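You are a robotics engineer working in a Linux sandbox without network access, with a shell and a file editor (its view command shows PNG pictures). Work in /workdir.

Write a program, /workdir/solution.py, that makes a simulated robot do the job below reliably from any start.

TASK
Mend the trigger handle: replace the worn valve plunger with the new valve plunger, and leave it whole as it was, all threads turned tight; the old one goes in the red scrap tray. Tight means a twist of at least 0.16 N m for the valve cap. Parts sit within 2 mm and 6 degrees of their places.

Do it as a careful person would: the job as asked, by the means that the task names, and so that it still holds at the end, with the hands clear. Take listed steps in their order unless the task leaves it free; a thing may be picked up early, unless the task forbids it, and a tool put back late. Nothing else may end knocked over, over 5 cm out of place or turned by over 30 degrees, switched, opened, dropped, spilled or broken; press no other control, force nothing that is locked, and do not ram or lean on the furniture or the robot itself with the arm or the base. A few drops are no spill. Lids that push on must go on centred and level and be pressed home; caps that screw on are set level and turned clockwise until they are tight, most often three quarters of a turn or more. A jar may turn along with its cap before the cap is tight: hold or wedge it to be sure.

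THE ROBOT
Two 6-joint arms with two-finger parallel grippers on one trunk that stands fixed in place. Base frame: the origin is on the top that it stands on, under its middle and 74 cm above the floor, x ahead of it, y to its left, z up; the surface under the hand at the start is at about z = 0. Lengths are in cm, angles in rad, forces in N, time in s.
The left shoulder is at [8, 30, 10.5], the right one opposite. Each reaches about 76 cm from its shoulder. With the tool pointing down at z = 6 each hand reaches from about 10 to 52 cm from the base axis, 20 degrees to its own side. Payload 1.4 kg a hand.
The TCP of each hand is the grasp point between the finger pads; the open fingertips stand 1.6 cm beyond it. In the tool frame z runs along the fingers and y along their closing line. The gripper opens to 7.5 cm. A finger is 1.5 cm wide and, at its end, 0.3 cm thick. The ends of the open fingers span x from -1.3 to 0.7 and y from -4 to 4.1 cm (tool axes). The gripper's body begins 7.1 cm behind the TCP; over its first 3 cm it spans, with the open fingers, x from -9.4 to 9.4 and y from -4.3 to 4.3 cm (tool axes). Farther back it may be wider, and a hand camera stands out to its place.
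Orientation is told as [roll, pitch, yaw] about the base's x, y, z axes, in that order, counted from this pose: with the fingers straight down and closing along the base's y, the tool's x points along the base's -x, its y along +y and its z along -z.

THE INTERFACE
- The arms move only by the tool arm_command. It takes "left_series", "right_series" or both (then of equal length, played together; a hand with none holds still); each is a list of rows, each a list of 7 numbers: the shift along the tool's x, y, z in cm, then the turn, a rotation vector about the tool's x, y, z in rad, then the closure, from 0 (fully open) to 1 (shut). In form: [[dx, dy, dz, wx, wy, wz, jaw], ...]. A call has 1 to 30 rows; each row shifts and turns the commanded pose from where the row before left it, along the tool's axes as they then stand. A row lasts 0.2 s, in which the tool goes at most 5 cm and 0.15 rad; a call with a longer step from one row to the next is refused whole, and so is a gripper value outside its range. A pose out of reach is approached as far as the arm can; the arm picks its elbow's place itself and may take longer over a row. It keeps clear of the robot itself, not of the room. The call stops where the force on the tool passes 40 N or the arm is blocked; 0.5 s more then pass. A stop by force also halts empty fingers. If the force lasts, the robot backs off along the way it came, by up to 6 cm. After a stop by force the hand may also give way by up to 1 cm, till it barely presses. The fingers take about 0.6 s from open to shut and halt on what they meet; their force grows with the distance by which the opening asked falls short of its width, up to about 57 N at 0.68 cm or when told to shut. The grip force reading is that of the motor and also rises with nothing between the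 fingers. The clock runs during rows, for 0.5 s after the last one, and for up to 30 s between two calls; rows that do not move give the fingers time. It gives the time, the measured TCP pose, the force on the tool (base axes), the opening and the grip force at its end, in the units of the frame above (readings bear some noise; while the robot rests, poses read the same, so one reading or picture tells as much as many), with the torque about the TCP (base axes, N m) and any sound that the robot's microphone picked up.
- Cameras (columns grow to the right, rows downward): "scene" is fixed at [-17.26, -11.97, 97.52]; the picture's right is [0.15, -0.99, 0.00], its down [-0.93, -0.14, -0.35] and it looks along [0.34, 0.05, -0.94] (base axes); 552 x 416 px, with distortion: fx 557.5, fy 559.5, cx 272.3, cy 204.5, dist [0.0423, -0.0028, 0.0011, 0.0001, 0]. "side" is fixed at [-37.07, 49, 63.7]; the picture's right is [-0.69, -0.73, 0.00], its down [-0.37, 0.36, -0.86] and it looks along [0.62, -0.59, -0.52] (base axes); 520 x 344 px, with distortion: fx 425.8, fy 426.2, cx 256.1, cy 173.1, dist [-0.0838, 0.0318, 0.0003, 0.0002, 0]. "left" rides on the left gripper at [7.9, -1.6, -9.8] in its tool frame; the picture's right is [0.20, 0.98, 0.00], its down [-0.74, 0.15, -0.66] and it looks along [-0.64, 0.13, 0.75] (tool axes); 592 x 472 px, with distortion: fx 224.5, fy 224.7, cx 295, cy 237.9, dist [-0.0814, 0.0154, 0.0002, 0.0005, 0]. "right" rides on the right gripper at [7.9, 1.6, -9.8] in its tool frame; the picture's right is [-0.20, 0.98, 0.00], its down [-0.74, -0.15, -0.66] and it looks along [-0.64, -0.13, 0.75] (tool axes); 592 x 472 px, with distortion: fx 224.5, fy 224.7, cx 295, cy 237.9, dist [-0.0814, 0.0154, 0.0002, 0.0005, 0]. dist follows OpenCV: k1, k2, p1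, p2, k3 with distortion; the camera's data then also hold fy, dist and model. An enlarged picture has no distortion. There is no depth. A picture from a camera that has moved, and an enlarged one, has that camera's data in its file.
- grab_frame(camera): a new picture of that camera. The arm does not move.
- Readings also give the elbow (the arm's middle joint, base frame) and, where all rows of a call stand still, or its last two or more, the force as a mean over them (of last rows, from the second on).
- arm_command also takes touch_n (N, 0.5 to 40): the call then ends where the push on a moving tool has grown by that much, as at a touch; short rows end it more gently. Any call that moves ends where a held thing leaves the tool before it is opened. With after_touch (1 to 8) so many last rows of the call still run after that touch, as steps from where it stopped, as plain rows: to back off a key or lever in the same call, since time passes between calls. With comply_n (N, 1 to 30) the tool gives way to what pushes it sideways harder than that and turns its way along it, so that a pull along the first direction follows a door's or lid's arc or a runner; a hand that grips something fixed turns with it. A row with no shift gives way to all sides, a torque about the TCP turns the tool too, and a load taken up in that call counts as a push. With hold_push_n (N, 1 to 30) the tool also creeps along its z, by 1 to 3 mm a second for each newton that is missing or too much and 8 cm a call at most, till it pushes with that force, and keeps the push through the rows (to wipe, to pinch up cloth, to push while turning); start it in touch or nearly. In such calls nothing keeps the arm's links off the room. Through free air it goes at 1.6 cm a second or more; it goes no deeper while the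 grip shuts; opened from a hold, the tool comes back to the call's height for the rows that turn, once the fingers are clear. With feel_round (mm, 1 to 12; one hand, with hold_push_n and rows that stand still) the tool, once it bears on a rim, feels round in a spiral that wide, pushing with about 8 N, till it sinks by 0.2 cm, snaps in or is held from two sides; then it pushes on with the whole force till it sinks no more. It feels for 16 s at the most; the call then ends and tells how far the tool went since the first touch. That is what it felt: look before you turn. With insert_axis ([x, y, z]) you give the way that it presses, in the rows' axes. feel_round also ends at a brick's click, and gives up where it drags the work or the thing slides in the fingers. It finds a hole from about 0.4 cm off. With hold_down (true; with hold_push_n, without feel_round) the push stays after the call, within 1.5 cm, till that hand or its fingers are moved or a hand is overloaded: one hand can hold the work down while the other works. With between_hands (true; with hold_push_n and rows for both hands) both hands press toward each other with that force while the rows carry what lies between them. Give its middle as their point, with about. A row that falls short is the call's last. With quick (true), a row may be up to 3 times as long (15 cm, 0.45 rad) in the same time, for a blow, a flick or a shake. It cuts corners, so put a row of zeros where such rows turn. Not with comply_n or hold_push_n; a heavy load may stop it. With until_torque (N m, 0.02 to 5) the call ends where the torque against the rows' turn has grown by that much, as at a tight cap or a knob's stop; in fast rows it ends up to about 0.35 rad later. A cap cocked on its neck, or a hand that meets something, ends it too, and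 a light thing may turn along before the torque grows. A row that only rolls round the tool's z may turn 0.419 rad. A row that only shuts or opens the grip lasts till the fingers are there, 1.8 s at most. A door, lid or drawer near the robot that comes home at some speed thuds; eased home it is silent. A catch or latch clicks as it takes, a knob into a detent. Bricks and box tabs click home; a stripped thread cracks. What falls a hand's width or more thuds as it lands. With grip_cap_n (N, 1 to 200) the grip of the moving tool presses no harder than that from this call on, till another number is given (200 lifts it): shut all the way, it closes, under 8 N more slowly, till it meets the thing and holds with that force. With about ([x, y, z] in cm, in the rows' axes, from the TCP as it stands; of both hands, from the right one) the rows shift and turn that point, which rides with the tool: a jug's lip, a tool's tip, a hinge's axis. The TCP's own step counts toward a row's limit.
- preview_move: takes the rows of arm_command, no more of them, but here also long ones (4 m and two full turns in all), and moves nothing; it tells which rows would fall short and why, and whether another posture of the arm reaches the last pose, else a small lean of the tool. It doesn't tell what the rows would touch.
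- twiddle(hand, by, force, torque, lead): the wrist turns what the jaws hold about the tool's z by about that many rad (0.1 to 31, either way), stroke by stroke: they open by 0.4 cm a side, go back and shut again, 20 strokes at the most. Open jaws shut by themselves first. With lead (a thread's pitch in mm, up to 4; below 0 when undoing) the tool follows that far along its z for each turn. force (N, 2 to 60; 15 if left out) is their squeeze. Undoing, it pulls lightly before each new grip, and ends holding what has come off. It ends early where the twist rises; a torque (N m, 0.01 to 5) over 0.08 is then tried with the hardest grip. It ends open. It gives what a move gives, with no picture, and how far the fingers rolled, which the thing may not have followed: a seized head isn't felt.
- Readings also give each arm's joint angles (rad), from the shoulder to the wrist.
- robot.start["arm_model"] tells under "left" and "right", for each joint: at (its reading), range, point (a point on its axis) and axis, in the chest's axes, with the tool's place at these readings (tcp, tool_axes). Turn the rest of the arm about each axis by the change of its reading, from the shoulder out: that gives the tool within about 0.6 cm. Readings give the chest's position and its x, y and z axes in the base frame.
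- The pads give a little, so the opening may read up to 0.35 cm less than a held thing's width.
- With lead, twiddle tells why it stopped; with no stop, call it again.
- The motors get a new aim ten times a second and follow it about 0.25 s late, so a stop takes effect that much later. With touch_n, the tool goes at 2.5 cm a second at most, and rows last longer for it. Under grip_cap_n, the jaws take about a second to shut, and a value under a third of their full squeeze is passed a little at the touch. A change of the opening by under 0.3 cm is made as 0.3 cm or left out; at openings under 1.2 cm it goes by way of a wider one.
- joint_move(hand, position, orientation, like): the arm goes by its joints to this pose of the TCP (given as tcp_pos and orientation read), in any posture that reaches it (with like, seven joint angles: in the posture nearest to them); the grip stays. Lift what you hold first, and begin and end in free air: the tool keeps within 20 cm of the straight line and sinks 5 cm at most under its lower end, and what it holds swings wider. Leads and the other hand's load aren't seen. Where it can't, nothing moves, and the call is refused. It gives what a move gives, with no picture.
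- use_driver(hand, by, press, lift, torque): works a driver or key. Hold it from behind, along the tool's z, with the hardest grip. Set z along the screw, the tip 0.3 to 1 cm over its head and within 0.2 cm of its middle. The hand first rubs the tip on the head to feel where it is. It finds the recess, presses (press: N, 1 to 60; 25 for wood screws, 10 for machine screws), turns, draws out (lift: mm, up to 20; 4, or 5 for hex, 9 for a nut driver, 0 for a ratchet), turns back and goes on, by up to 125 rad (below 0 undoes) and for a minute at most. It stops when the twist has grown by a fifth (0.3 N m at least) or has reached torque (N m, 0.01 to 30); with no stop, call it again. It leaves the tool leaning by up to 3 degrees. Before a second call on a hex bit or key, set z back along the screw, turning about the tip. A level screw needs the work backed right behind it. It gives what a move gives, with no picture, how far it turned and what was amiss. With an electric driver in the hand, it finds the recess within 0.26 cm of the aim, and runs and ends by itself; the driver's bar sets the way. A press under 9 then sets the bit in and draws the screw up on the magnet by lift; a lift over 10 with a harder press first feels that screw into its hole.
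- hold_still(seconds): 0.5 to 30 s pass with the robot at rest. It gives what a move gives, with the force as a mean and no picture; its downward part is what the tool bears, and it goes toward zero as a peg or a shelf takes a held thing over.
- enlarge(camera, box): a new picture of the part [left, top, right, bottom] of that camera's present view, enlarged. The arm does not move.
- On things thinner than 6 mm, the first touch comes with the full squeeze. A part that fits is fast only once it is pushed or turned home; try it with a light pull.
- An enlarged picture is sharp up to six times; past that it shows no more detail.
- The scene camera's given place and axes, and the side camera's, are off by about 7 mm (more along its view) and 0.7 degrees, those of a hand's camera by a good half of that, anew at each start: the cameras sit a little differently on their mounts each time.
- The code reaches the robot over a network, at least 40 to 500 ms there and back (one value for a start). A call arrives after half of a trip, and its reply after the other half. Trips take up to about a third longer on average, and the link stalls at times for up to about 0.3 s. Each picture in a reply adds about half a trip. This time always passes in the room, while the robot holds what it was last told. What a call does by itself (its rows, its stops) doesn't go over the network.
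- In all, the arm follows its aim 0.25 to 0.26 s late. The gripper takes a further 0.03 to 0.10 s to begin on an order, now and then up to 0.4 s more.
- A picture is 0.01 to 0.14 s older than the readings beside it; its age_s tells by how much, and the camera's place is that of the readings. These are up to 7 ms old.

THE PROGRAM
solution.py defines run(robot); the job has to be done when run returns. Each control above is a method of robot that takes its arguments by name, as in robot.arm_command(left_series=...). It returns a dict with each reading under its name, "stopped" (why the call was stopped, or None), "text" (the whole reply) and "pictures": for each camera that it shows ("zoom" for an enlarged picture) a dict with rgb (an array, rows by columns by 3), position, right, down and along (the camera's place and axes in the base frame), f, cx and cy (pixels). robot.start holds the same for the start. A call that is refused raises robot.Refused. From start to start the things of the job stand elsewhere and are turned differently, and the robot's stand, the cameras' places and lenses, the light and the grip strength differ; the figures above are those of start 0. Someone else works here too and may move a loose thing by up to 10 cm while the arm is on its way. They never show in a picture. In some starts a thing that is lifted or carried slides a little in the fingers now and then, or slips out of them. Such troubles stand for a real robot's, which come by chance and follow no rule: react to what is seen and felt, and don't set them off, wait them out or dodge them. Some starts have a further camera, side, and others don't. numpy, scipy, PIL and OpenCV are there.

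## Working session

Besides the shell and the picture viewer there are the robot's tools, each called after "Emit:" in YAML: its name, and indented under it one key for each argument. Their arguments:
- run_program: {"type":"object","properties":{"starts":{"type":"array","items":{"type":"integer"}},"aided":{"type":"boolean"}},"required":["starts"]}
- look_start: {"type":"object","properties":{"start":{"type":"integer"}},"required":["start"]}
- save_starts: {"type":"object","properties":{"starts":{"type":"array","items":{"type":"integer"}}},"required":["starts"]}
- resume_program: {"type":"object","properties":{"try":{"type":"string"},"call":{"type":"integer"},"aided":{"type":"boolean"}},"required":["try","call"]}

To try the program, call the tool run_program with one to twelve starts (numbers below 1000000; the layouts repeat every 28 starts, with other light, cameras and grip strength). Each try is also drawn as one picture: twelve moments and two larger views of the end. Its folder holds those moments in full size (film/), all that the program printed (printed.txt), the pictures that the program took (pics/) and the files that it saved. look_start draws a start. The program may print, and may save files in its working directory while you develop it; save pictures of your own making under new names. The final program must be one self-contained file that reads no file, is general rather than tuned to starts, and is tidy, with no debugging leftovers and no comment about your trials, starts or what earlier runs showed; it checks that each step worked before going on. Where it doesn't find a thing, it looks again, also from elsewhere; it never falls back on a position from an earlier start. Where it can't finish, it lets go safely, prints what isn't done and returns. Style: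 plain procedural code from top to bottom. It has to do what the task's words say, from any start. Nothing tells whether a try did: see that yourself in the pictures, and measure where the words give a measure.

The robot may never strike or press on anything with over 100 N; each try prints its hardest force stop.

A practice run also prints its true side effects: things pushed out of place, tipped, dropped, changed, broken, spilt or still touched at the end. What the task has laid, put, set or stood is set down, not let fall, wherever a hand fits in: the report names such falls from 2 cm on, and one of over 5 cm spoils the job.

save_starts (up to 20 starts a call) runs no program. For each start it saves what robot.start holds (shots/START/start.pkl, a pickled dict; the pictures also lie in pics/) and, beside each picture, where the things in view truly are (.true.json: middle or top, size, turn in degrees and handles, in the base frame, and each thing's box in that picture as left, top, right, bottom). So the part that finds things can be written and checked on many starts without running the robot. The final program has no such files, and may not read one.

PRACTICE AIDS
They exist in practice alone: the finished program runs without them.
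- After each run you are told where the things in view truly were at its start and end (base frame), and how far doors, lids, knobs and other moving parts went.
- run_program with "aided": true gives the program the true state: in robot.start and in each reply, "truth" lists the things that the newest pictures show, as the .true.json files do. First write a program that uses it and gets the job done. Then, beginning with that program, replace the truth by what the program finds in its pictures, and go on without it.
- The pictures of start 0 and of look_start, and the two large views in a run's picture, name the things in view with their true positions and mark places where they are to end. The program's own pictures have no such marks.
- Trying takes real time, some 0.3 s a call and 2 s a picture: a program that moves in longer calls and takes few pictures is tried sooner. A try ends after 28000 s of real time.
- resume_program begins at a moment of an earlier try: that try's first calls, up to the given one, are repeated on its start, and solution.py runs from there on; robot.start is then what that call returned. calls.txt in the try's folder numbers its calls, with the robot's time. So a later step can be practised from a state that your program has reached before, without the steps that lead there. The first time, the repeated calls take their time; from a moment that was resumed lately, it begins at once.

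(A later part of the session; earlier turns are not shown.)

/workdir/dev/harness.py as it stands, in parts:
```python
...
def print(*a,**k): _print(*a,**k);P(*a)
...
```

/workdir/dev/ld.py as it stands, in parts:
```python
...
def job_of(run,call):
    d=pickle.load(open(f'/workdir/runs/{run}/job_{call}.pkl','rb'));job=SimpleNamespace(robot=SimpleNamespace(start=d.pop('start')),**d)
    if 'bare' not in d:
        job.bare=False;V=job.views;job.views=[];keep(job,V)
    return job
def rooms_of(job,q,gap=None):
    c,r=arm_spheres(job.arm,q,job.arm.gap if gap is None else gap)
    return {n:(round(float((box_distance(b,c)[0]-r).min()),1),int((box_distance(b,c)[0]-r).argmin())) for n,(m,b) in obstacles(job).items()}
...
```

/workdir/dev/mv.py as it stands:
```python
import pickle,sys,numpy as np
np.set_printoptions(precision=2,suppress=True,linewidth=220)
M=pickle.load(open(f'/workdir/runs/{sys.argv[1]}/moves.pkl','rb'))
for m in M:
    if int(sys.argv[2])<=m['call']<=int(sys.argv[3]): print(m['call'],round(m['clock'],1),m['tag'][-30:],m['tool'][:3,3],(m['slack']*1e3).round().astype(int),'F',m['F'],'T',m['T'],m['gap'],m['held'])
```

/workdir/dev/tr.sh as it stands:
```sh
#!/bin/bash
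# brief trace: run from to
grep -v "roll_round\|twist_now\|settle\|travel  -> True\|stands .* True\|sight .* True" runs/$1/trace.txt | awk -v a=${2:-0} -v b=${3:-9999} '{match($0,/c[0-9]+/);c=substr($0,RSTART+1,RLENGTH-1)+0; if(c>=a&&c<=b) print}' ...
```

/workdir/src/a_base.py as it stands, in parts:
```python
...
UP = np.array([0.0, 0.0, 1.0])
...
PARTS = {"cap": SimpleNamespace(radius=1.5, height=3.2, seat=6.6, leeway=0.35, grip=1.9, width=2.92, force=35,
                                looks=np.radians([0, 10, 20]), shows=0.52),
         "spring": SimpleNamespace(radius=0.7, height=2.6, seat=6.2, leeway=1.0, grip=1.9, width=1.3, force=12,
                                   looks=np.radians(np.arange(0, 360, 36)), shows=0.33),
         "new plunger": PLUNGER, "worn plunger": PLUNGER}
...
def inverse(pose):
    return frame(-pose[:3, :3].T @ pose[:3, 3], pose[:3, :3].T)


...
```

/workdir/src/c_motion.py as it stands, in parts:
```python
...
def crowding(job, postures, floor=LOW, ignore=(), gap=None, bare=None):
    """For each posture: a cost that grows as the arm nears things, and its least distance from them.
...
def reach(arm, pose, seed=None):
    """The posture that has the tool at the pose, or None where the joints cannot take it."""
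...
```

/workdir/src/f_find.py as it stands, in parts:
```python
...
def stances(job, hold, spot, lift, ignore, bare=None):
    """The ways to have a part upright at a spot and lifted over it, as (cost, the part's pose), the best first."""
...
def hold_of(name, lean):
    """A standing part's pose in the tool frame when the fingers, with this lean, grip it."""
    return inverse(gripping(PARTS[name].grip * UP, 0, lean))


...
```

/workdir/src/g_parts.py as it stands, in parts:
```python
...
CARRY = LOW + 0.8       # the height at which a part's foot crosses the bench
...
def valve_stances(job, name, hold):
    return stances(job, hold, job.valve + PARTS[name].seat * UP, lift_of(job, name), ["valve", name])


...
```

```bash
cd /workdir && sed -n 200,285p src/a_base.py && cat > dev/t73.py <<'E'
exec(open('/workdir/dev/ld.py').read())
job=job_of('032_start873',132);M=pickle.load(open('runs/032_start873/moves.pkl','rb'))
print(job.arm.limits.T)
for m in M:
    if m['call'] in (134,136,138,150,212,214,226,273,274,275,277,279,281,283):
        print(m['call'],m['q'],m['tool'][:3,3],(m['slack']*1e3).round(),{k:v for k,v in rooms_of(job,m['q'],3.17).items() if v[0]<5},crowding(job,m['q'],0,['new plunger'],3.17),(m['tool']@job.arm.camera)[:3,3])
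E
python dev/t73.py
```

```text
              (2, [(*top + t * (wrist - top), 3.6) for t in np.linspace(0, 1, 7)] + [(*top, 5)]),
              (3, [(*swivel + 1.8 * np.sign(chain.axes[4] @ (swivel - wrist)) * chain.axes[4], 3.8)]),
              (5, np.c_[carry(chain.tool, hand[:, :3]), hand[:, 3]])]
    link = np.concatenate([[i] * len(group) for i, group in groups])
    spheres = np.vstack([group for _, group in groups])
    moves = links(chain, np.atleast_2d(postures))[:, link]
    return (moves[..., :3, :3] @ spheres[:, :3, None])[..., 0] + moves[..., :3, 3], spheres[:, 3]


# ---------------------------------------------------------------- pictures

def make_view(picture):
    """A picture with its camera's pose (x right, y down, z along) and lens."""
    axes = orthonormal([picture["right"], picture["down"], picture["along"]]).T
    lens = np.array([[picture["f"], 0, picture["cx"]], [0, picture.get("fy", picture["f"]), picture["cy"]], [0, 0, 1]])
    return SimpleNamespace(rgb=picture["rgb"], pose=frame(picture["position"], axes), lens=lens,
                           dist=np.array(picture.get("dist", np.zeros(5)), float), maps=None, robot=None, grip=None,
                           specks={})


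def to_pixels(view, local):
    """Pixels of points in the camera's frame; those behind the camera or far aside land off the picture."""
    depth = np.maximum(local[..., 2], 1e-3)
    x, y = local[..., 0] / depth, local[..., 1] / depth
    k1, k2, p1, p2, k3 = view.dist
    r2 = np.minimum(x * x + y * y, 5)
    gain = 1 + r2 * (k1 + r2 * (k2 + r2 * k3))
    x, y = x * gain + p2 * r2 + 2 * x * (p1 * y + p2 * x), y * gain + p1 * r2 + 2 * y * (p1 * y + p2 * x)
    pixels = np.stack([view.lens[0, 0] * x + view.lens[0, 2], view.lens[1, 1] * y + view.lens[1, 2]], -1)
    return np.where((r2 < 5)[..., None], pixels, -1e3)


def project(view, points):
    return to_pixels(view, carry(inverse(view.pose), points))


def on_level(view, pixels, height):
    """Where the rays of these pixels meet a level plane."""
    plain = cv2.undistortPointsIter(np.array(pixels, float).reshape(-1, 1, 2), view.lens, view.dist, None, None,
                                    (cv2.TERM_CRITERIA_COUNT, 20, 0)).reshape(-1, 2)
    rays = np.c_[plain, np.ones(len(plain))] @ view.pose[:3, :3].T
    return view.pose[:3, 3] + rays * ((height - view.pose[2, 3]) / np.minimum(rays[:, 2], -1e-3))[:, None]


def pixel_index(view, pixels):
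    """Row and column of each pixel, and whether it lies in the picture."""
    size = np.array(view.rgb.shape[1::-1])
    index = np.clip(np.rint(pixels), 0, size - 1).astype(int)
    return index[..., 1], index[..., 0], ((pixels > 0) & (pixels < size - 1)).all(-1)


GREEN, WHITE, ORANGE, YELLOW, RED, BLUE, DARK = range(7)


def colour_maps(view):
    """How well each pixel agrees with each of the named colours, from 0 to 1."""
    if view.maps is None:
        rgb = cv2.GaussianBlur(view.rgb.astype(np.float32), (0, 0), 0.6)
        hue, saturation, value = np.moveaxis(cv2.cvtColor(rgb, cv2.COLOR_RGB2HSV), 2, 0)

        def tone(middle, width, least):
            near = ramp(width - np.abs((hue - middle + 180) % 360 - 180), -2, 2)
            return near * ramp(saturation, 0.75 * least, 1.25 * least) * ramp(value, 25, 45)

        green = tone(150, 28, 0.15)
        bench = np.median(value[green > 0.5]) if (green > 0.5).mean() > 0.02 else 100
        white = ramp(-saturation, -0.22, -0.14) * ramp(value, 0.8 * bench, 1.15 * bench)
        dark = ramp(-saturation, -0.35, -0.25) * ramp(-value, -1.0 * bench, -0.7 * bench)
        view.maps = np.stack([green, white, tone(20, 10, 0.35), tone(48, 13, 0.45), tone(0, 10, 0.42),
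                              tone(218, 24, 0.42), dark], -1).astype(np.float16)
    return view.maps


def robot_depth(view, arms):
    """For each pixel, how far off the nearest part of an arm is."""
    depth = np.full(view.rgb.shape[:2], 1e3, np.float32)
    spheres = [arm_spheres(arm, arm.angles, arm.gap) for arm in arms]
    local = carry(inverse(view.pose), np.vstack([centres[0] for centres, _ in spheres]))
    radii = np.concatenate([radii for _, radii in spheres])
    for i in np.argsort(-local[:, 2]):
        if local[i, 2] > radii[i] + 2:
            centre = np.clip(to_pixels(view, local[i]), -9e3, 9e3).astype(int)
            size = int(view.lens[0, 0] * (radii[i] + 0.4 + 0.005 * local[i, 2]) / local[i, 2])
            cv2.circle(depth, tuple(centre.tolist()), size, float(local[i, 2] - radii[i]), -1)
    return depth

[[-2.58 -1.54  0.03 -1.54  0.03 -2.06]
 [ 3.02  2.06  3.05  1.54  3.11  2.06]]
134 [1.23 0.14 1.85 1.31 1.28 1.13] [ 6.57  3.6  10.03] [  1.  21. -30.  -7. -14.  14.] {'foot': (4.3, 34), 'post': (1.5, 22), 'handle': (2.9, 1), 'new plunger': (3.9, 34)} (array([1.7]), array([1.46])) [ 1.59  3.09 21.81]
136 [1.23 0.18 1.96 1.17 1.28 1.12] [6.65 3.78 6.3 ] [ -7.  20.  24. -32. -19. -18.] {'foot': (0.8, 32), 'post': (0.4, 22), 'handle': (1.7, 53), 'new plunger': (0.5, 34)} (array([2.36]), array([0.39])) [ 1.7   3.23 18.09]
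138 [1.23 0.18 1.97 1.16 1.28 1.12] [6.64 3.84 6.17] [-10.  36.  55. -81. -18. -15.] {'foot': (0.7, 32), 'post': (0.4, 22), 'handle': (1.5, 53), 'new plunger': (0.4, 34)} (array([2.47]), array([0.37])) [ 1.69  3.29 17.96]
150 [1.23 0.18 1.97 1.14 1.28 1.12] [6.73 3.45 6.05] [ -8.  36.  54. -62. -17.  -0.] {'foot': (0.7, 32), 'post': (0.3, 22), 'handle': (1.7, 53), 'new plunger': (0.7, 35)} (array([2.43]), array([0.27])) [ 1.72  3.11 17.82]
212 [1.23 0.17 1.96 1.17 1.27 1.13] [6.56 3.69 6.41] [  2.  21.  27. -32. -13.  13.] {'foot': (0.8, 32), 'post': (0.4, 22), 'handle': (1.8, 53), 'new plunger': (0.6, 34)} (array([2.44]), array([0.37])) [ 1.68  3.1  18.22]
214 [1.23 0.17 1.96 1.17 1.27 1.13] [6.56 3.68 6.4 ] [  1.  40.  65. -89.  -7. -22.] {'foot': (0.8, 32), 'post': (0.4, 22), 'handle': (1.8, 53), 'new plunger': (0.6, 34)} (array([2.45]), array([0.36])) [ 1.68  3.09 18.21]
226 [1.23 0.17 1.97 1.14 1.27 1.13] [6.66 3.39 6.12] [  0.  38.  59. -67.  -1.  -1.] {'foot': (0.7, 32), 'post': (0.3, 22), 'handle': (1.7, 53), 'new plunger': (0.6, 35)} (array([2.52]), array([0.25])) [ 1.7   2.98 17.92]
273 [1.22 0.14 1.84 1.31 1.28 1.12] [ 6.67  3.56 10.16] [ -8. -24.  22. -16. -18.  18.] {'foot': (4.5, 34), 'post': (1.7, 22), 'handle': (2.9, 1), 'new plunger': (4.0, 34)} (array([1.34]), array([1.74])) [ 1.71  3.07 21.94]
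274 [1.22 0.18 1.96 1.17 1.27 1.14] [6.66 3.62 6.3 ] [-10.  21.  34. -37. -17.   8.] {'foot': (0.8, 32), 'post': (0.4, 22), 'handle': (1.7, 53), 'new plunger': (0.6, 34)} (array([2.31]), array([0.37])) [ 1.8   2.88 18.11]
275 [1.22 0.18 1.96 1.16 1.27 1.14] [6.63 3.73 6.14] [ -9.  35.  66. -93. -15. -29.] {'foot': (0.6, 32), 'post': (0.3, 22), 'handle': (1.5, 53), 'new plunger': (0.5, 32)} (array([2.47]), array([0.34])) [ 1.8   2.96 17.96]
277 [1.22 0.18 1.97 1.16 1.27 1.13] [6.63 3.71 5.98] [ -1.  35.  61. -84.  -1.  -1.] {'foot': (0.5, 32), 'post': (0.3, 22), 'handle': (1.4, 53), 'new plunger': (0.4, 32)} (array([2.63]), array([0.27])) [ 1.77  2.99 17.8 ]
279 [1.23 0.18 1.97 1.15 1.28 1.14] [6.64 3.66 5.96] [ -1.  35.  61. -81.  -1.  -2.] {'foot': (0.5, 32), 'post': (0.2, 22), 'handle': (1.4, 53), 'new plunger': (0.5, 32)} (array([2.64]), array([0.24])) [ 1.75  2.96 17.77]
281 [1.22 0.2  2.02 1.09 1.27 1.12] [6.55 3.92 4.22] [ -6.  12.  13. -17.  -1. -12.] {'foot': (0.3, 32), 'post': (-0.1, 22), 'handle': (0.6, 53), 'new plunger': (0.1, 32)} (array([4.65]), array([-0.08])) [ 1.71  3.3  16.05]
283 [1.22 0.19 2.   1.1  1.27 1.13] [6.66 3.59 4.83] [-6. 16. 16.  5. -2. 15.] {'foot': (0.5, 32), 'post': (0.0, 22), 'handle': (0.8, 53), 'new plunger': (0.5, 32)} (array([2.99]), array([0.03])) [ 1.75  3.07 16.63]
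```

```bash
cd /workdir && cat > dev/t74.py <<'E'
exec(open('/workdir/dev/ld.py').read())
job=job_of(sys.argv[1],int(sys.argv[2]));name=sys.argv[3];a=job.arm;a.gap=3.17
spot=job.places[name][:3,3] if name not in job.stack else job.valve+PARTS[name].seat*UP
print(spot)
for lean in (0,.15,-.15,.3,-.3,.45,.6):
    hold=hold_of(name,lean);v=valve_stances(job,name,hold)
    S=stances(job,hold,spot,CARRY,[name]) if name not in job.stack else v
    print('lean',lean,'valve',round(v[0][0],2) if v else None)
    for c,p in S[:3]:
        q=reach(a,p@inverse(hold));print('   ',round(c,2),q,{k:v for k,v in rooms_of(job,q,3.17).items() if v[0]<2 and k!=name})
E
python dev/t74.py 032_start873 132 "new plunger"
```

```text
[6.22 3.48 0.03]
lean 0 valve 0.28
    10.28 [1.4  0.08 2.03 1.03 1.53 1.12] {'foot': (-0.0, 32), 'post': (1.0, 22)}
    13.05 [1.42 0.11 2.   1.03 1.53 0.94] {'foot': (-0.3, 32), 'post': (0.5, 29)}
    16.36 [1.44 0.13 1.98 1.03 1.53 0.76] {'foot': (-0.2, 32), 'post': (-0.1, 29)}
lean 0.15 valve 0.3
    11.41 [1.48 0.01 2.09 1.01 1.67 1.4 ] {'foot': (0.4, 32), 'post': (-0.4, 22)}
    12.84 [1.49 0.01 2.09 0.98 1.66 1.2 ] {'foot': (0.0, 32), 'post': (0.2, 29)}
    15.69 [1.49 0.01 2.08 0.95 1.65 1.01] {'foot': (-0.3, 32), 'post': (-0.2, 29)}
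lean -0.15 valve 0.29
    8.72 [1.33 0.17 1.97 1.09 1.41 1.04] {'foot': (-0.1, 32), 'post': (0.3, 22)}
    11.32 [1.36 0.21 1.92 1.12 1.43 0.87] {'foot': (-0.4, 32), 'post': (1.3, 29)}
    14.41 [1.39 0.25 1.87 1.14 1.44 0.7 ] {'foot': (-0.2, 32), 'post': (0.5, 29)}
lean 0.3 valve 0.31
    15.49 [ 1.58 -0.02  2.11  1.    1.82  1.5 ] {'foot': (0.3, 36), 'post': (-0.2, 29)}
lean -0.3 valve 0.58
    5.59 [1.23 0.2  1.99 1.1  1.27 1.13] {'foot': (0.2, 32), 'post': (-0.2, 22), 'handle': (1.1, 53)}
    6.33 [1.21 0.12 2.08 1.04 1.25 1.31] {'foot': (0.6, 32), 'post': (-0.1, 22), 'handle': (-0.1, 65)}
    7.37 [1.27 0.27 1.91 1.16 1.3  0.96] {'foot': (-0.1, 32), 'post': (0.3, 22)}
lean 0.45 valve 0.47
    17.04 [ 1.41 -0.06  2.17  0.93  1.09 -1.25] {'foot': (1.1, 35), 'post': (-0.1, 65)}
    18.13 [ 1.42 -0.12  2.22  0.83  1.12 -1.02] {'foot': (1.2, 34), 'post': (-0.1, 64)}
lean 0.6 valve 5.59
    9.62 [ 1.31 -0.06  2.2   0.92  0.94 -1.35] {'foot': (1.1, 35), 'post': (1.4, 65), 'handle': (1.0, 22)}
    10.01 [ 1.31  0.03  2.12  1.06  0.94 -1.59] {'foot': (0.7, 35), 'post': (0.7, 65), 'handle': (1.6, 22)}
    10.99 [ 1.32 -0.15  2.29  0.79  0.97 -1.09] {'foot': (1.2, 34), 'post': (0.8, 64), 'handle': (0.5, 22)}
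```

```bash
cd /workdir && dev/tr.sh 032_start852 95 150 170 | head -40; ls runs/032_start852 | grep job
```

```text
job_14.pkl
job_155.pkl
job_16.pkl
job_167.pkl
job_181.pkl
job_195.pkl
job_215.pkl
job_218.pkl
```

```bash
cd /workdir && dev/tr.sh 032_start852 150 216 190 | head -40; python dev/t74.py 032_start852 195 "worn plunger"; python dev/mv.py 032_start852 195 214 | cut -c1-200; cat dev/t68.py
```

```text
[266s c155] fit cap share 0.97 n 154 at [ 39.41 -24.31 9.61] tilt[-4.4 -1.2] d [-0.05 0.01 0.24] 
[266s c155] unscrew -> True 
[266s c155] > park cap
[271s c157] crowded [ 22. -16. 0.] -> False 
[271s c158] fit cap share 0.94 n 152 at [ 21.84 -16.26 5.4 ] tilt[0.8 2.5] d [-0.08 -0.22 0. ] 
[279s c163] lower 0.80 -0.90 -> 0.70 tcp [ 21.94 -15.95 3.36] tilt[1.7 3. ] gap 2.86 foot [ 21.92 -16. 0.7 ] tilt[0.2 0.3]
[284s c167] fit cap share 0.82 n 143 at [ 21.86 -16.04 0.55] tilt[ 1. -0.7] d [-0.06 -0.04 -0.15] 
[284s c167] park cap -> True 
[284s c167] > take_from_valve spring
[304s c178] close_on spring 3.00 -> True tcp [ 38.94 -24.42 12.05] tilt[32.7 -1.1] gap 1.33 foot [ 39.3 -24.44 9.18] tilt[0. 0.]
[304s c179] fit spring share 0.35 n 91 at [ 39.63 -24.48 9.34] tilt[0.2 0.9] d [ 0.33 -0.04 0.16] 
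[304s c180] fit spring share 0.37 n 91 at [ 39.55 -24.46 9.4 ] tilt[0.3 0.8] d [ 0.25 -0.02 0.22] 
[310s c181] take_from_valve spring -> True 
[310s c181] > park spring
[315s c183] crowded [14. -4. 0.] -> False 
[315s c184] fit spring share 0.50 n 127 at [14.34 -3.03 5.48] tilt[-1. -0.5] d [ 0.12 0.7 -0.03] 
[315s c185] fit spring share 0.52 n 135 at [14.35 -3.02 5.48] tilt[-1.1 -0.5] d [ 0.12 0.71 -0.03] 
[329s c191] lower 0.80 -0.90 -> 0.49 tcp [13.91 -4.86 3.4 ] tilt[-0.4 32.9] gap 1.35 foot [13.99 -3.78 0.5 ] tilt[ 0.1 -0.4]
[334s c195] fit spring share 0.44 n 125 at [13.86 -3.88 0.47] tilt[ 1. -2.4] d [-0.13 -0.1 -0.03] 
[334s c195] park spring -> True 
[334s c195] > take_from_valve worn plunger
[358s c207] close_on worn plunger 3.85 -> False tcp [ 38.57 -24.46 12.39] tilt[32. -1.3] gap 2.98
[370s c215] close_on worn plunger 3.85 -> False tcp [ 38.6 -24.41 12.33] tilt[32.1 -1.3] gap 2.97
[370s c215] take_from_valve worn plunger -> False 
[370s c215] > find worn plunger
[ 39.22 -24.39   4.  ]
lean 0 valve 3.39
    3.39 [ 0.31  0.17  1.77  1.1   1.55 -1.42] {'leaflet': (1.3, 6), 'handle': (1.1, 35), 'valve': (-0.4, 35)}
    3.62 [ 0.3   0.2   1.73  1.1   1.56 -1.23] {'leaflet': (1.2, 6), 'handle': (1.1, 32), 'valve': (-0.3, 33)}
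    3.87 [ 0.29  0.23  1.7   1.11  1.56 -1.04] {'leaflet': (1.0, 6), 'handle': (1.1, 33), 'valve': (-0.4, 34)}
lean 0.15 valve 3.89
    3.89 [ 0.22  0.16  1.77  1.11  1.41 -1.51] {'leaflet': (1.0, 6), 'handle': (1.1, 32), 'valve': (-0.4, 35)}
    3.9 [ 0.22  0.16  1.76  1.08  1.41 -1.31] {'leaflet': (1.0, 6), 'handle': (1.1, 33), 'valve': (-0.3, 33)}
    3.92 [ 0.22  0.17  1.76  1.05  1.42 -1.11] {'leaflet': (1.0, 6), 'handle': (1.1, 33), 'valve': (-0.4, 34)}
lean -0.15 valve 2.98
    2.98 [ 0.39  0.2   1.77  1.1   1.7  -1.34] {'leaflet': (1.6, 6), 'handle': (1.0, 35), 'valve': (-0.4, 35)}
    3.23 [ 0.38  0.25  1.7   1.14  1.69 -1.15] {'leaflet': (1.4, 6), 'handle': (1.0, 35), 'valve': (-0.2, 33)}
    3.46 [ 0.36  0.31  1.64  1.18  1.68 -0.97] {'leaflet': (1.3, 6), 'handle': (1.0, 34), 'valve': (-0.4, 34)}
lean 0.3 valve 2.23
    2.23 [0.17 0.04 1.91 0.79 1.56 0.04] {'leaflet': (1.7, 6), 'handle': (1.0, 33), 'valve': (-0.3, 32)}
    2.25 [0.17 0.04 1.9  0.8  1.62 0.23] {'leaflet': (1.7, 6), 'handle': (1.0, 32), 'valve': (-0.4, 33)}
    2.28 [ 0.16  0.04  1.9   0.8   1.49 -0.16] {'leaflet': (1.6, 6), 'handle': (1.0, 33), 'valve': (-0.3, 35)}
lean -0.3 valve 2.57
    2.57 [ 0.46  0.24  1.77  1.11  1.84 -1.26] {'leaflet': (1.9, 6), 'handle': (1.0, 35), 'valve': (-0.4, 32)}
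    2.7 [ 0.44  0.32  1.67  1.18  1.82 -1.07] {'leaflet': (1.8, 6), 'handle': (1.0, 35), 'valve': (-0.2, 34)}
    2.89 [ 0.42  0.39  1.57  1.25  1.8  -0.89] {'leaflet': (1.6, 5), 'handle': (1.0, 34), 'valve': (-0.4, 33)}
lean 0.45 valve 0.69
    0.69 [ 0.17 -0.1   2.07  0.62  1.56  0.04] {'handle': (1.0, 32), 'valve': (-0.3, 32)}
    0.73 [ 0.19 -0.09  2.06  0.63  1.65  0.24] {'handle': (1.0, 32), 'valve': (-0.4, 33)}
    0.79 [ 0.14 -0.09  2.06  0.63  1.46 -0.17] {'handle': (1.0, 33), 'valve': (-0.3, 35)}
lean 0.6 valve 0.23
    0.23 [ 0.22 -0.22  2.22  0.45  1.7   0.24] {'handle': (1.0, 33), 'valve': (-0.4, 33)}
    0.28 [ 0.26 -0.19  2.19  0.5   1.83  0.46] {'handle': (1.0, 33), 'valve': (-0.4, 34)}
    0.36 [ 0.17 -0.23  2.23  0.44  1.56  0.03] {'handle': (1.0, 32), 'valve': (-0.3, 35)}
196 337.9 take_from_valve [13.95 -4.81  8.77] [  3  -8 -29  21   6   9] F [ 0.8  0.  -4.1] T [ 0.04 -0.07  0.03] 3.03 None
197 343.2 take_from_valve/travel [ 38.63 -24.13  12.43] [ -6  12 -25  17  15  13] F [-4.4 -1.3 -3.5] T [ 0.05 -0.05  0.08] 3.03 None
198 345.5 take_from_valve [ 38.74 -24.39   8.58] [ -5  11  19 -18  10  -6] F [-0.4  1.2  3.8] T [0.08 0.11 0.02] 3.03 None
199 346.5 take_from_valve/settle [ 38.81 -24.26   8.79] [ -6 -16 -20  17 -13  17] F [-1.   1.  -4.8] T [-0.1  -0.08 -0.02] 3.03 None
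200 347.6 take_from_valve/settle [ 38.57 -24.36   8.56] [ -3 -17  15   5  14   7] F [5.1 2.2 2.3] T [0.02 0.01 0.09] 3.03 None
201 348.6 take_from_valve/settle [ 38.62 -24.32   8.58] [ -3 -11 -21   2   5   2] F [-1.4 -0.2 -2.8] T [0.04 0.   0.02] 3.03 None
202 349.7 take_from_valve/settle [ 38.61 -24.34   8.62] [ -6 -18 -11  -2   3   2] F [ 2.   1.3 -1.5] T [0.01 0.02 0.03] 3.03 None
203 350.8 take_from_valve/settle [ 38.63 -24.34   8.62] [ -6 -19  -8 -20   3   3] F [-0.2  1.1 -2. ] T [-0.03  0.07  0.02] 3.03 None
204 351.9 take_from_valve/settle [ 38.65 -24.36   8.63] [ -5 -10  -5 -11  13   1] F [ 1.   0.2 -0.8] T [0.06 0.05 0.06] 3.03 None
205 353.5 take_from_valve/close_on [ 38.66 -24.34   8.65] [ -4 -10  -4 -11  15   0] F [ 1.5  3.2 -1. ] T [-0.32 -0.01 -0.14] 2.08 None
206 354.8 take_from_valve/close_on [ 38.66 -24.34   8.66] [ -4 -10  -4 -11  15   0] F [ 1.3  0.7 -1.2] T [0.03 0.06 0.09] 2.98 None
207 357.7 take_from_valve/close_on [ 38.57 -24.46  12.39] [  3 -19 -22  13  11   3] F [ 0.2 -0.1 -4.8] T [ 0.06 -0.06  0.1 ] 2.98 None
208 359.1 take_from_valve/travel [ 38.61 -24.43  12.45] [  1 -19 -23 -15   2  -1] F [ 0.3  1.  -3.2] T [ 0.02  0.11 -0.05] 2.98 None
209 361.4 take_from_valve [ 38.77 -24.38   8.67] [  2  12  18 -16  14  12] F [ 0.2 -1.   3.1] T [0.04 0.1  0.07] 2.98 None
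210 362.4 take_from_valve/settle [ 38.56 -24.33   8.55] [  1 -18  15  12   4   3] F [5.9 0.6 1.8] T [ 0.03 -0.07  0.07] 2.98 None
211 363.5 take_from_valve/settle [ 38.78 -24.26   8.76] [  0 -12 -16   6  -9   6] F [-2.5 -0.7 -4.4] T [-0.08 -0.08 -0.03] 2.98 None
212 364.5 take_from_valve/settle [ 38.64 -24.34   8.7 ] [ -2 -18  15  -1  10   2] F [6.8 1.6 2.1] T [0.06 0.01 0.02] 2.98 None
213 366.2 take_from_valve/close_on [ 38.58 -24.29   8.64] [ -2 -17  12   1  14   1] F [5.4 2.5 2.6] T [-0.32  0.12 -0.19] 2.07 None
214 367.4 take_from_valve/close_on [ 38.58 -24.3    8.64] [ -3 -18  13  -1  12   0] F [4.3 1.5 1.4] T [ 0.07 -0.03  0.05] 2.97 None
exec(open('/workdir/dev/ld.py').read())
for d in sorted(sum([glob.glob(f'/workdir/runs/{p}_*/moves.pkl') for p in sys.argv[1:]],[])):
    run=d.split('/')[-2];M=pickle.load(open(d,'rb'))
    J=sorted(int(f.split('_')[-1][:-4]) for f in glob.glob(f'/workdir/runs/{run}/job_*.pkl'))
    if not J: continue
    dd=pickle.load(open(f'/workdir/runs/{run}/job_{J[1]}.pkl','rb'));job=SimpleNamespace(**dd);job.arm.held=None
    ob=obstacles(job);out=[]
    c,r=arm_spheres(job.arm,np.array([m['q'] for m in M]),4)
    for n in ('leaflet','post','foot','handle'):
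        if n in ob:
            R=box_distance(ob[n][1],c)-r
            if n=='handle': R=R[:,:FINGERS.start]
            i,j=np.unravel_index(R.argmin(),R.shape);out.append(f"{n} {R.min():.1f} s{j} {M[i]['tag'].split('/')[0]}")
    print(run,int(run.split('start')[1])%28,' | '.join(out))
```

```bash
cd /workdir && cp -r src dev/src_ctx9 && cat src/h_cap.py && grep -n "hold_of\|choose_grip" src/*.py && python dev/t68.py 032 031 | cut -c1-170
```

```text
# ---------------------------------------------------------------- turning the cap

PITCH = 0.2 / (2 * np.pi)       # how far the cap rises for each rad
TIGHT = 0.21                    # the twist in N m, beyond all friction, at which the cap counts as tight
TIGHT_SEAT = 6.0                # the height of the cap's foot when it is screwed home


def on_cap(job, foot, roll):
    """The tool's pose on the cap, whose foot is at a height."""
    spot = job.valve + foot * UP
    return frame(spot, turn([0, 0, bearing(job.arm, spot) + roll])) @ inverse(hold_of("cap", 0))


def stroke_range(job):
    """The longest run of rolls through which the hand is free to turn the cap."""
    rolls, best, run_of = np.linspace(-1.5, 1.5, 21), [], []
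    postures = [reach(job.arm, on_cap(job, TIGHT_SEAT, roll)) for roll in rolls]
    rooms = [-np.inf if posture is None else crowding(job, posture, ignore=["valve"], gap=5)[1][0]
             for posture in postures]
    for roll, room in zip(rolls, rooms):
        run_of = run_of + [roll] if room > np.clip(max(rooms) - 0.9, -1, 0.3) else []
        best = max(best, run_of, key=len)
    if len(best) < 5:
        raise Unfinished("the hand has no room to turn the cap")
    return best[0], best[-1]


def roll_round(job, foot, start, end, lead=0.0, **options):
    """Roll the tool round the valve's axis, rising with the thread if it has a lead."""
    postures = [job.arm.angles]
    for roll in np.linspace(start, end, 2 + int(abs(end - start) / 0.13))[1:]:
        postures.append(leaned(job.arm, on_cap(job, foot + lead * (roll - start), roll), postures[-1]))
    return follow(job, postures[1:], not lead, **options)


def grip_cap(job, foot, roll, force):
    """Shut the fingers on the cap on the valve; False, with the fingers open again, if they do not find it."""
    for _ in range(2):
        settle(job, on_cap(job, foot, roll), 0.12, 3)
        set_jaw(job, 0, force)
        if abs(job.arm.gap - PARTS["cap"].width) < 0.35:
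            return True
        set_jaw(job, 5)
    rise(job, valve_top(job) + 1)
    return False


def come_to_cap(job, foot, roll):
    set_jaw(job, 5)
    hover(job, on_cap(job, foot, roll), 2.8)
    straight(job, on_cap(job, foot, roll))


def unscrew(job):
    """Turn the cap back, stroke by stroke, till a light pull lifts it; False if it is not on the valve."""
    arm, (first, last), cap = job.arm, stroke_range(job), PARTS["cap"]
    turned, foot = 0.0, TIGHT_SEAT
    come_to_cap(job, foot, first)
    while turned < 45:
        if not grip_cap(job, foot, first, 45 if turned == 0 else cap.force):
            return False
        roll_round(job, foot, first, last, PITCH)
        turned += last - first
        foot = min(TIGHT_SEAT + PITCH * turned, cap.seat)
        relax(job)
        arm.held, arm.hold, before = "cap", hold_of("cap", 0), tool_now(arm)
        straight(job, over(arm, before, 1.0), free=False)
        if tool_now(arm)[2, 3] - before[2, 3] > 0.6:
            job.stack.remove("cap")
            for height in (2.0, lift_of(job, "cap")):
                straight(job, over(arm, before, height), 0.4)
            check_hold(job)
            rise(job, cap.seat + lift_of(job, "cap"))
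            return True
        straight(job, on_cap(job, foot, last), free=False)
        arm.held = None
        set_jaw(job, 4.8)
        roll_round(job, foot, last, first)
    raise Unfinished("the cap did not come off")


def twist_now(job, notable):
    """The twist on the tool about the upright; a notable one is read several times."""
    twists = [job.arm.torque[2]]
    while twists[0] > notable and len(twists) < 3:
        send(job, [])
        twists.append(job.arm.torque[2])
    return np.mean(twists)


def screw_down(job):
    """Turn the cap clockwise till it takes clearly more twist than while it ran freely; False if that is too soon."""
    arm, (last, first), seat = job.arm, stroke_range(job), PARTS["cap"].seat
    turned, foot, twists = 0.0, seat, [0.12]
    come_to_cap(job, foot, first)
    while turned < 32 and grip_cap(job, foot, first, 32 if turned < 21 else 45):
        rolls = np.linspace(first, last, 2 + int((first - last) / 0.55))
        for start, end in zip(rolls, rolls[1:]):
            roll_round(job, foot - 0.1, start, end, PITCH)
            turned += start - end
            foot = max(seat - PITCH * turned, TIGHT_SEAT)
            twists.append(twist_now(job, np.median(twists) + 0.15))
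            if twists[-1] > np.median(twists) + TIGHT:
                let_go(job, 3.5)
                return foot < TIGHT_SEAT + 0.25
            if arm.gap < 2:
                break
        set_jaw(job, 4.8)
        roll_round(job, foot, end, first)
    rise(job, valve_top(job) + 1)
    return False
src/f_find.py:76:def hold_of(name, lean):
src/g_parts.py:179:def choose_grip(job, name):
src/g_parts.py:183:        hold = hold_of(name, lean)
src/g_parts.py:215:        pose, hold = choose_grip(job, name)
src/g_parts.py:246:            rest = hold_of(name, lean - np.sign(lean) * TURN_UP) if stands else inverse(tool) @ flat(x, y, to_foot)
src/g_parts.py:280:    pose, hold = choose_grip(job, name)
src/h_cap.py:13:    return frame(spot, turn([0, 0, bearing(job.arm, spot) + roll])) @ inverse(hold_of("cap", 0))
src/h_cap.py:68:        arm.held, arm.hold, before = "cap", hold_of("cap", 0), tool_now(arm)
031_start124 12 leaflet -3.1 s5 scrap | post 3.9 s64 take_from_bench | foot 5.6 s22 take_from_bench | handle 2.5 s31 take_from_bench
031_start212 16 leaflet 2.1 s5 scrap | post 6.3 s31 take_from_bench | foot 6.6 s49 take_from_bench | handle 2.8 s26 park
031_start241 17 leaflet 3.8 s65 park | post 4.4 s29 take_from_bench | foot 4.1 s36 take_from_bench | handle 3.0 s1 screw_down
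031_start446 26 leaflet 4.5 s26 park | post 4.8 s18 take_from_bench | foot 7.0 s47 park | handle 3.0 s1 screw_down
031_start584 24 leaflet 4.6 s65 take_from_bench | post 3.4 s31 take_from_bench | foot 3.3 s47 take_from_bench | handle 3.2 s23 take_from_bench
031_start613 25 leaflet 3.9 s64 park | post 10.5 s64 screw_down | foot 13.1 s64 screw_down | handle 2.5 s29 take_from_bench
031_start643 27 leaflet 4.0 s64 take_from_bench | post 10.5 s64 screw_down | foot 13.1 s64 screw_down | handle 3.0 s2 take_from_bench
031_start657 13 leaflet 4.1 s0 scrap | post 17.5 s31 take_from_bench | foot 17.2 s31 take_from_bench | handle 2.5 s23 park
031_start690 18 leaflet 5.5 s1 insert | post 20.8 s5 scrap | foot 19.9 s0 scrap | handle 2.3 s23 park
031_start91 7 leaflet 1.7 s0 screw_down | post 8.9 s31 take_from_bench | foot 9.1 s41 take_from_bench | handle 3.2 s26 park
032_start1006 26 leaflet 4.6 s29 park | post 4.5 s18 take_from_bench | foot 7.0 s47 park | handle 3.0 s1 screw_down
032_start1045 9 leaflet 4.2 s64 insert | post 4.2 s31 take_from_bench | foot 5.5 s45 take_from_bench | handle 3.5 s0 search
032_start124 12 leaflet -1.8 s5 scrap | post 3.7 s64 take_from_bench | foot 5.3 s47 take_from_bench | handle 3.0 s26 park
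032_start359 23 leaflet 4.1 s65 park | post 10.5 s65 unscrew | foot 13.0 s40 take_from_bench | handle 2.3 s1 screw_down
032_start703 3 leaflet 3.8 s65 take_from_bench | post 1.7 s18 park | foot 4.2 s41 take_from_bench | handle 2.7 s26 take_from_bench
032_start852 12 leaflet 0.4 s6 unscrew | post 5.8 s28 park | foot 5.9 s45 park | handle 4.0 s26 park
032_start873 5 leaflet 1.8 s14 take_from_bench | post -0.1 s22 take_from_bench | foot 0.3 s32 take_from_bench | handle 1.4 s25 take_from_bench
032_start910 14 leaflet 4.2 s65 park | post 10.7 s64 screw_down | foot 13.2 s65 screw_down | handle 3.1 s1 screw_down
032_start926 2 leaflet 3.9 s65 take_from_bench | post 4.3 s18 take_from_bench | foot 6.9 s40 take_from_bench | handle 2.7 s29 park
032_start968 16 leaflet 0.9 s5 scrap | post 6.3 s31 take_from_bench | foot 6.6 s51 take_from_bench | handle 2.9 s26 park
```

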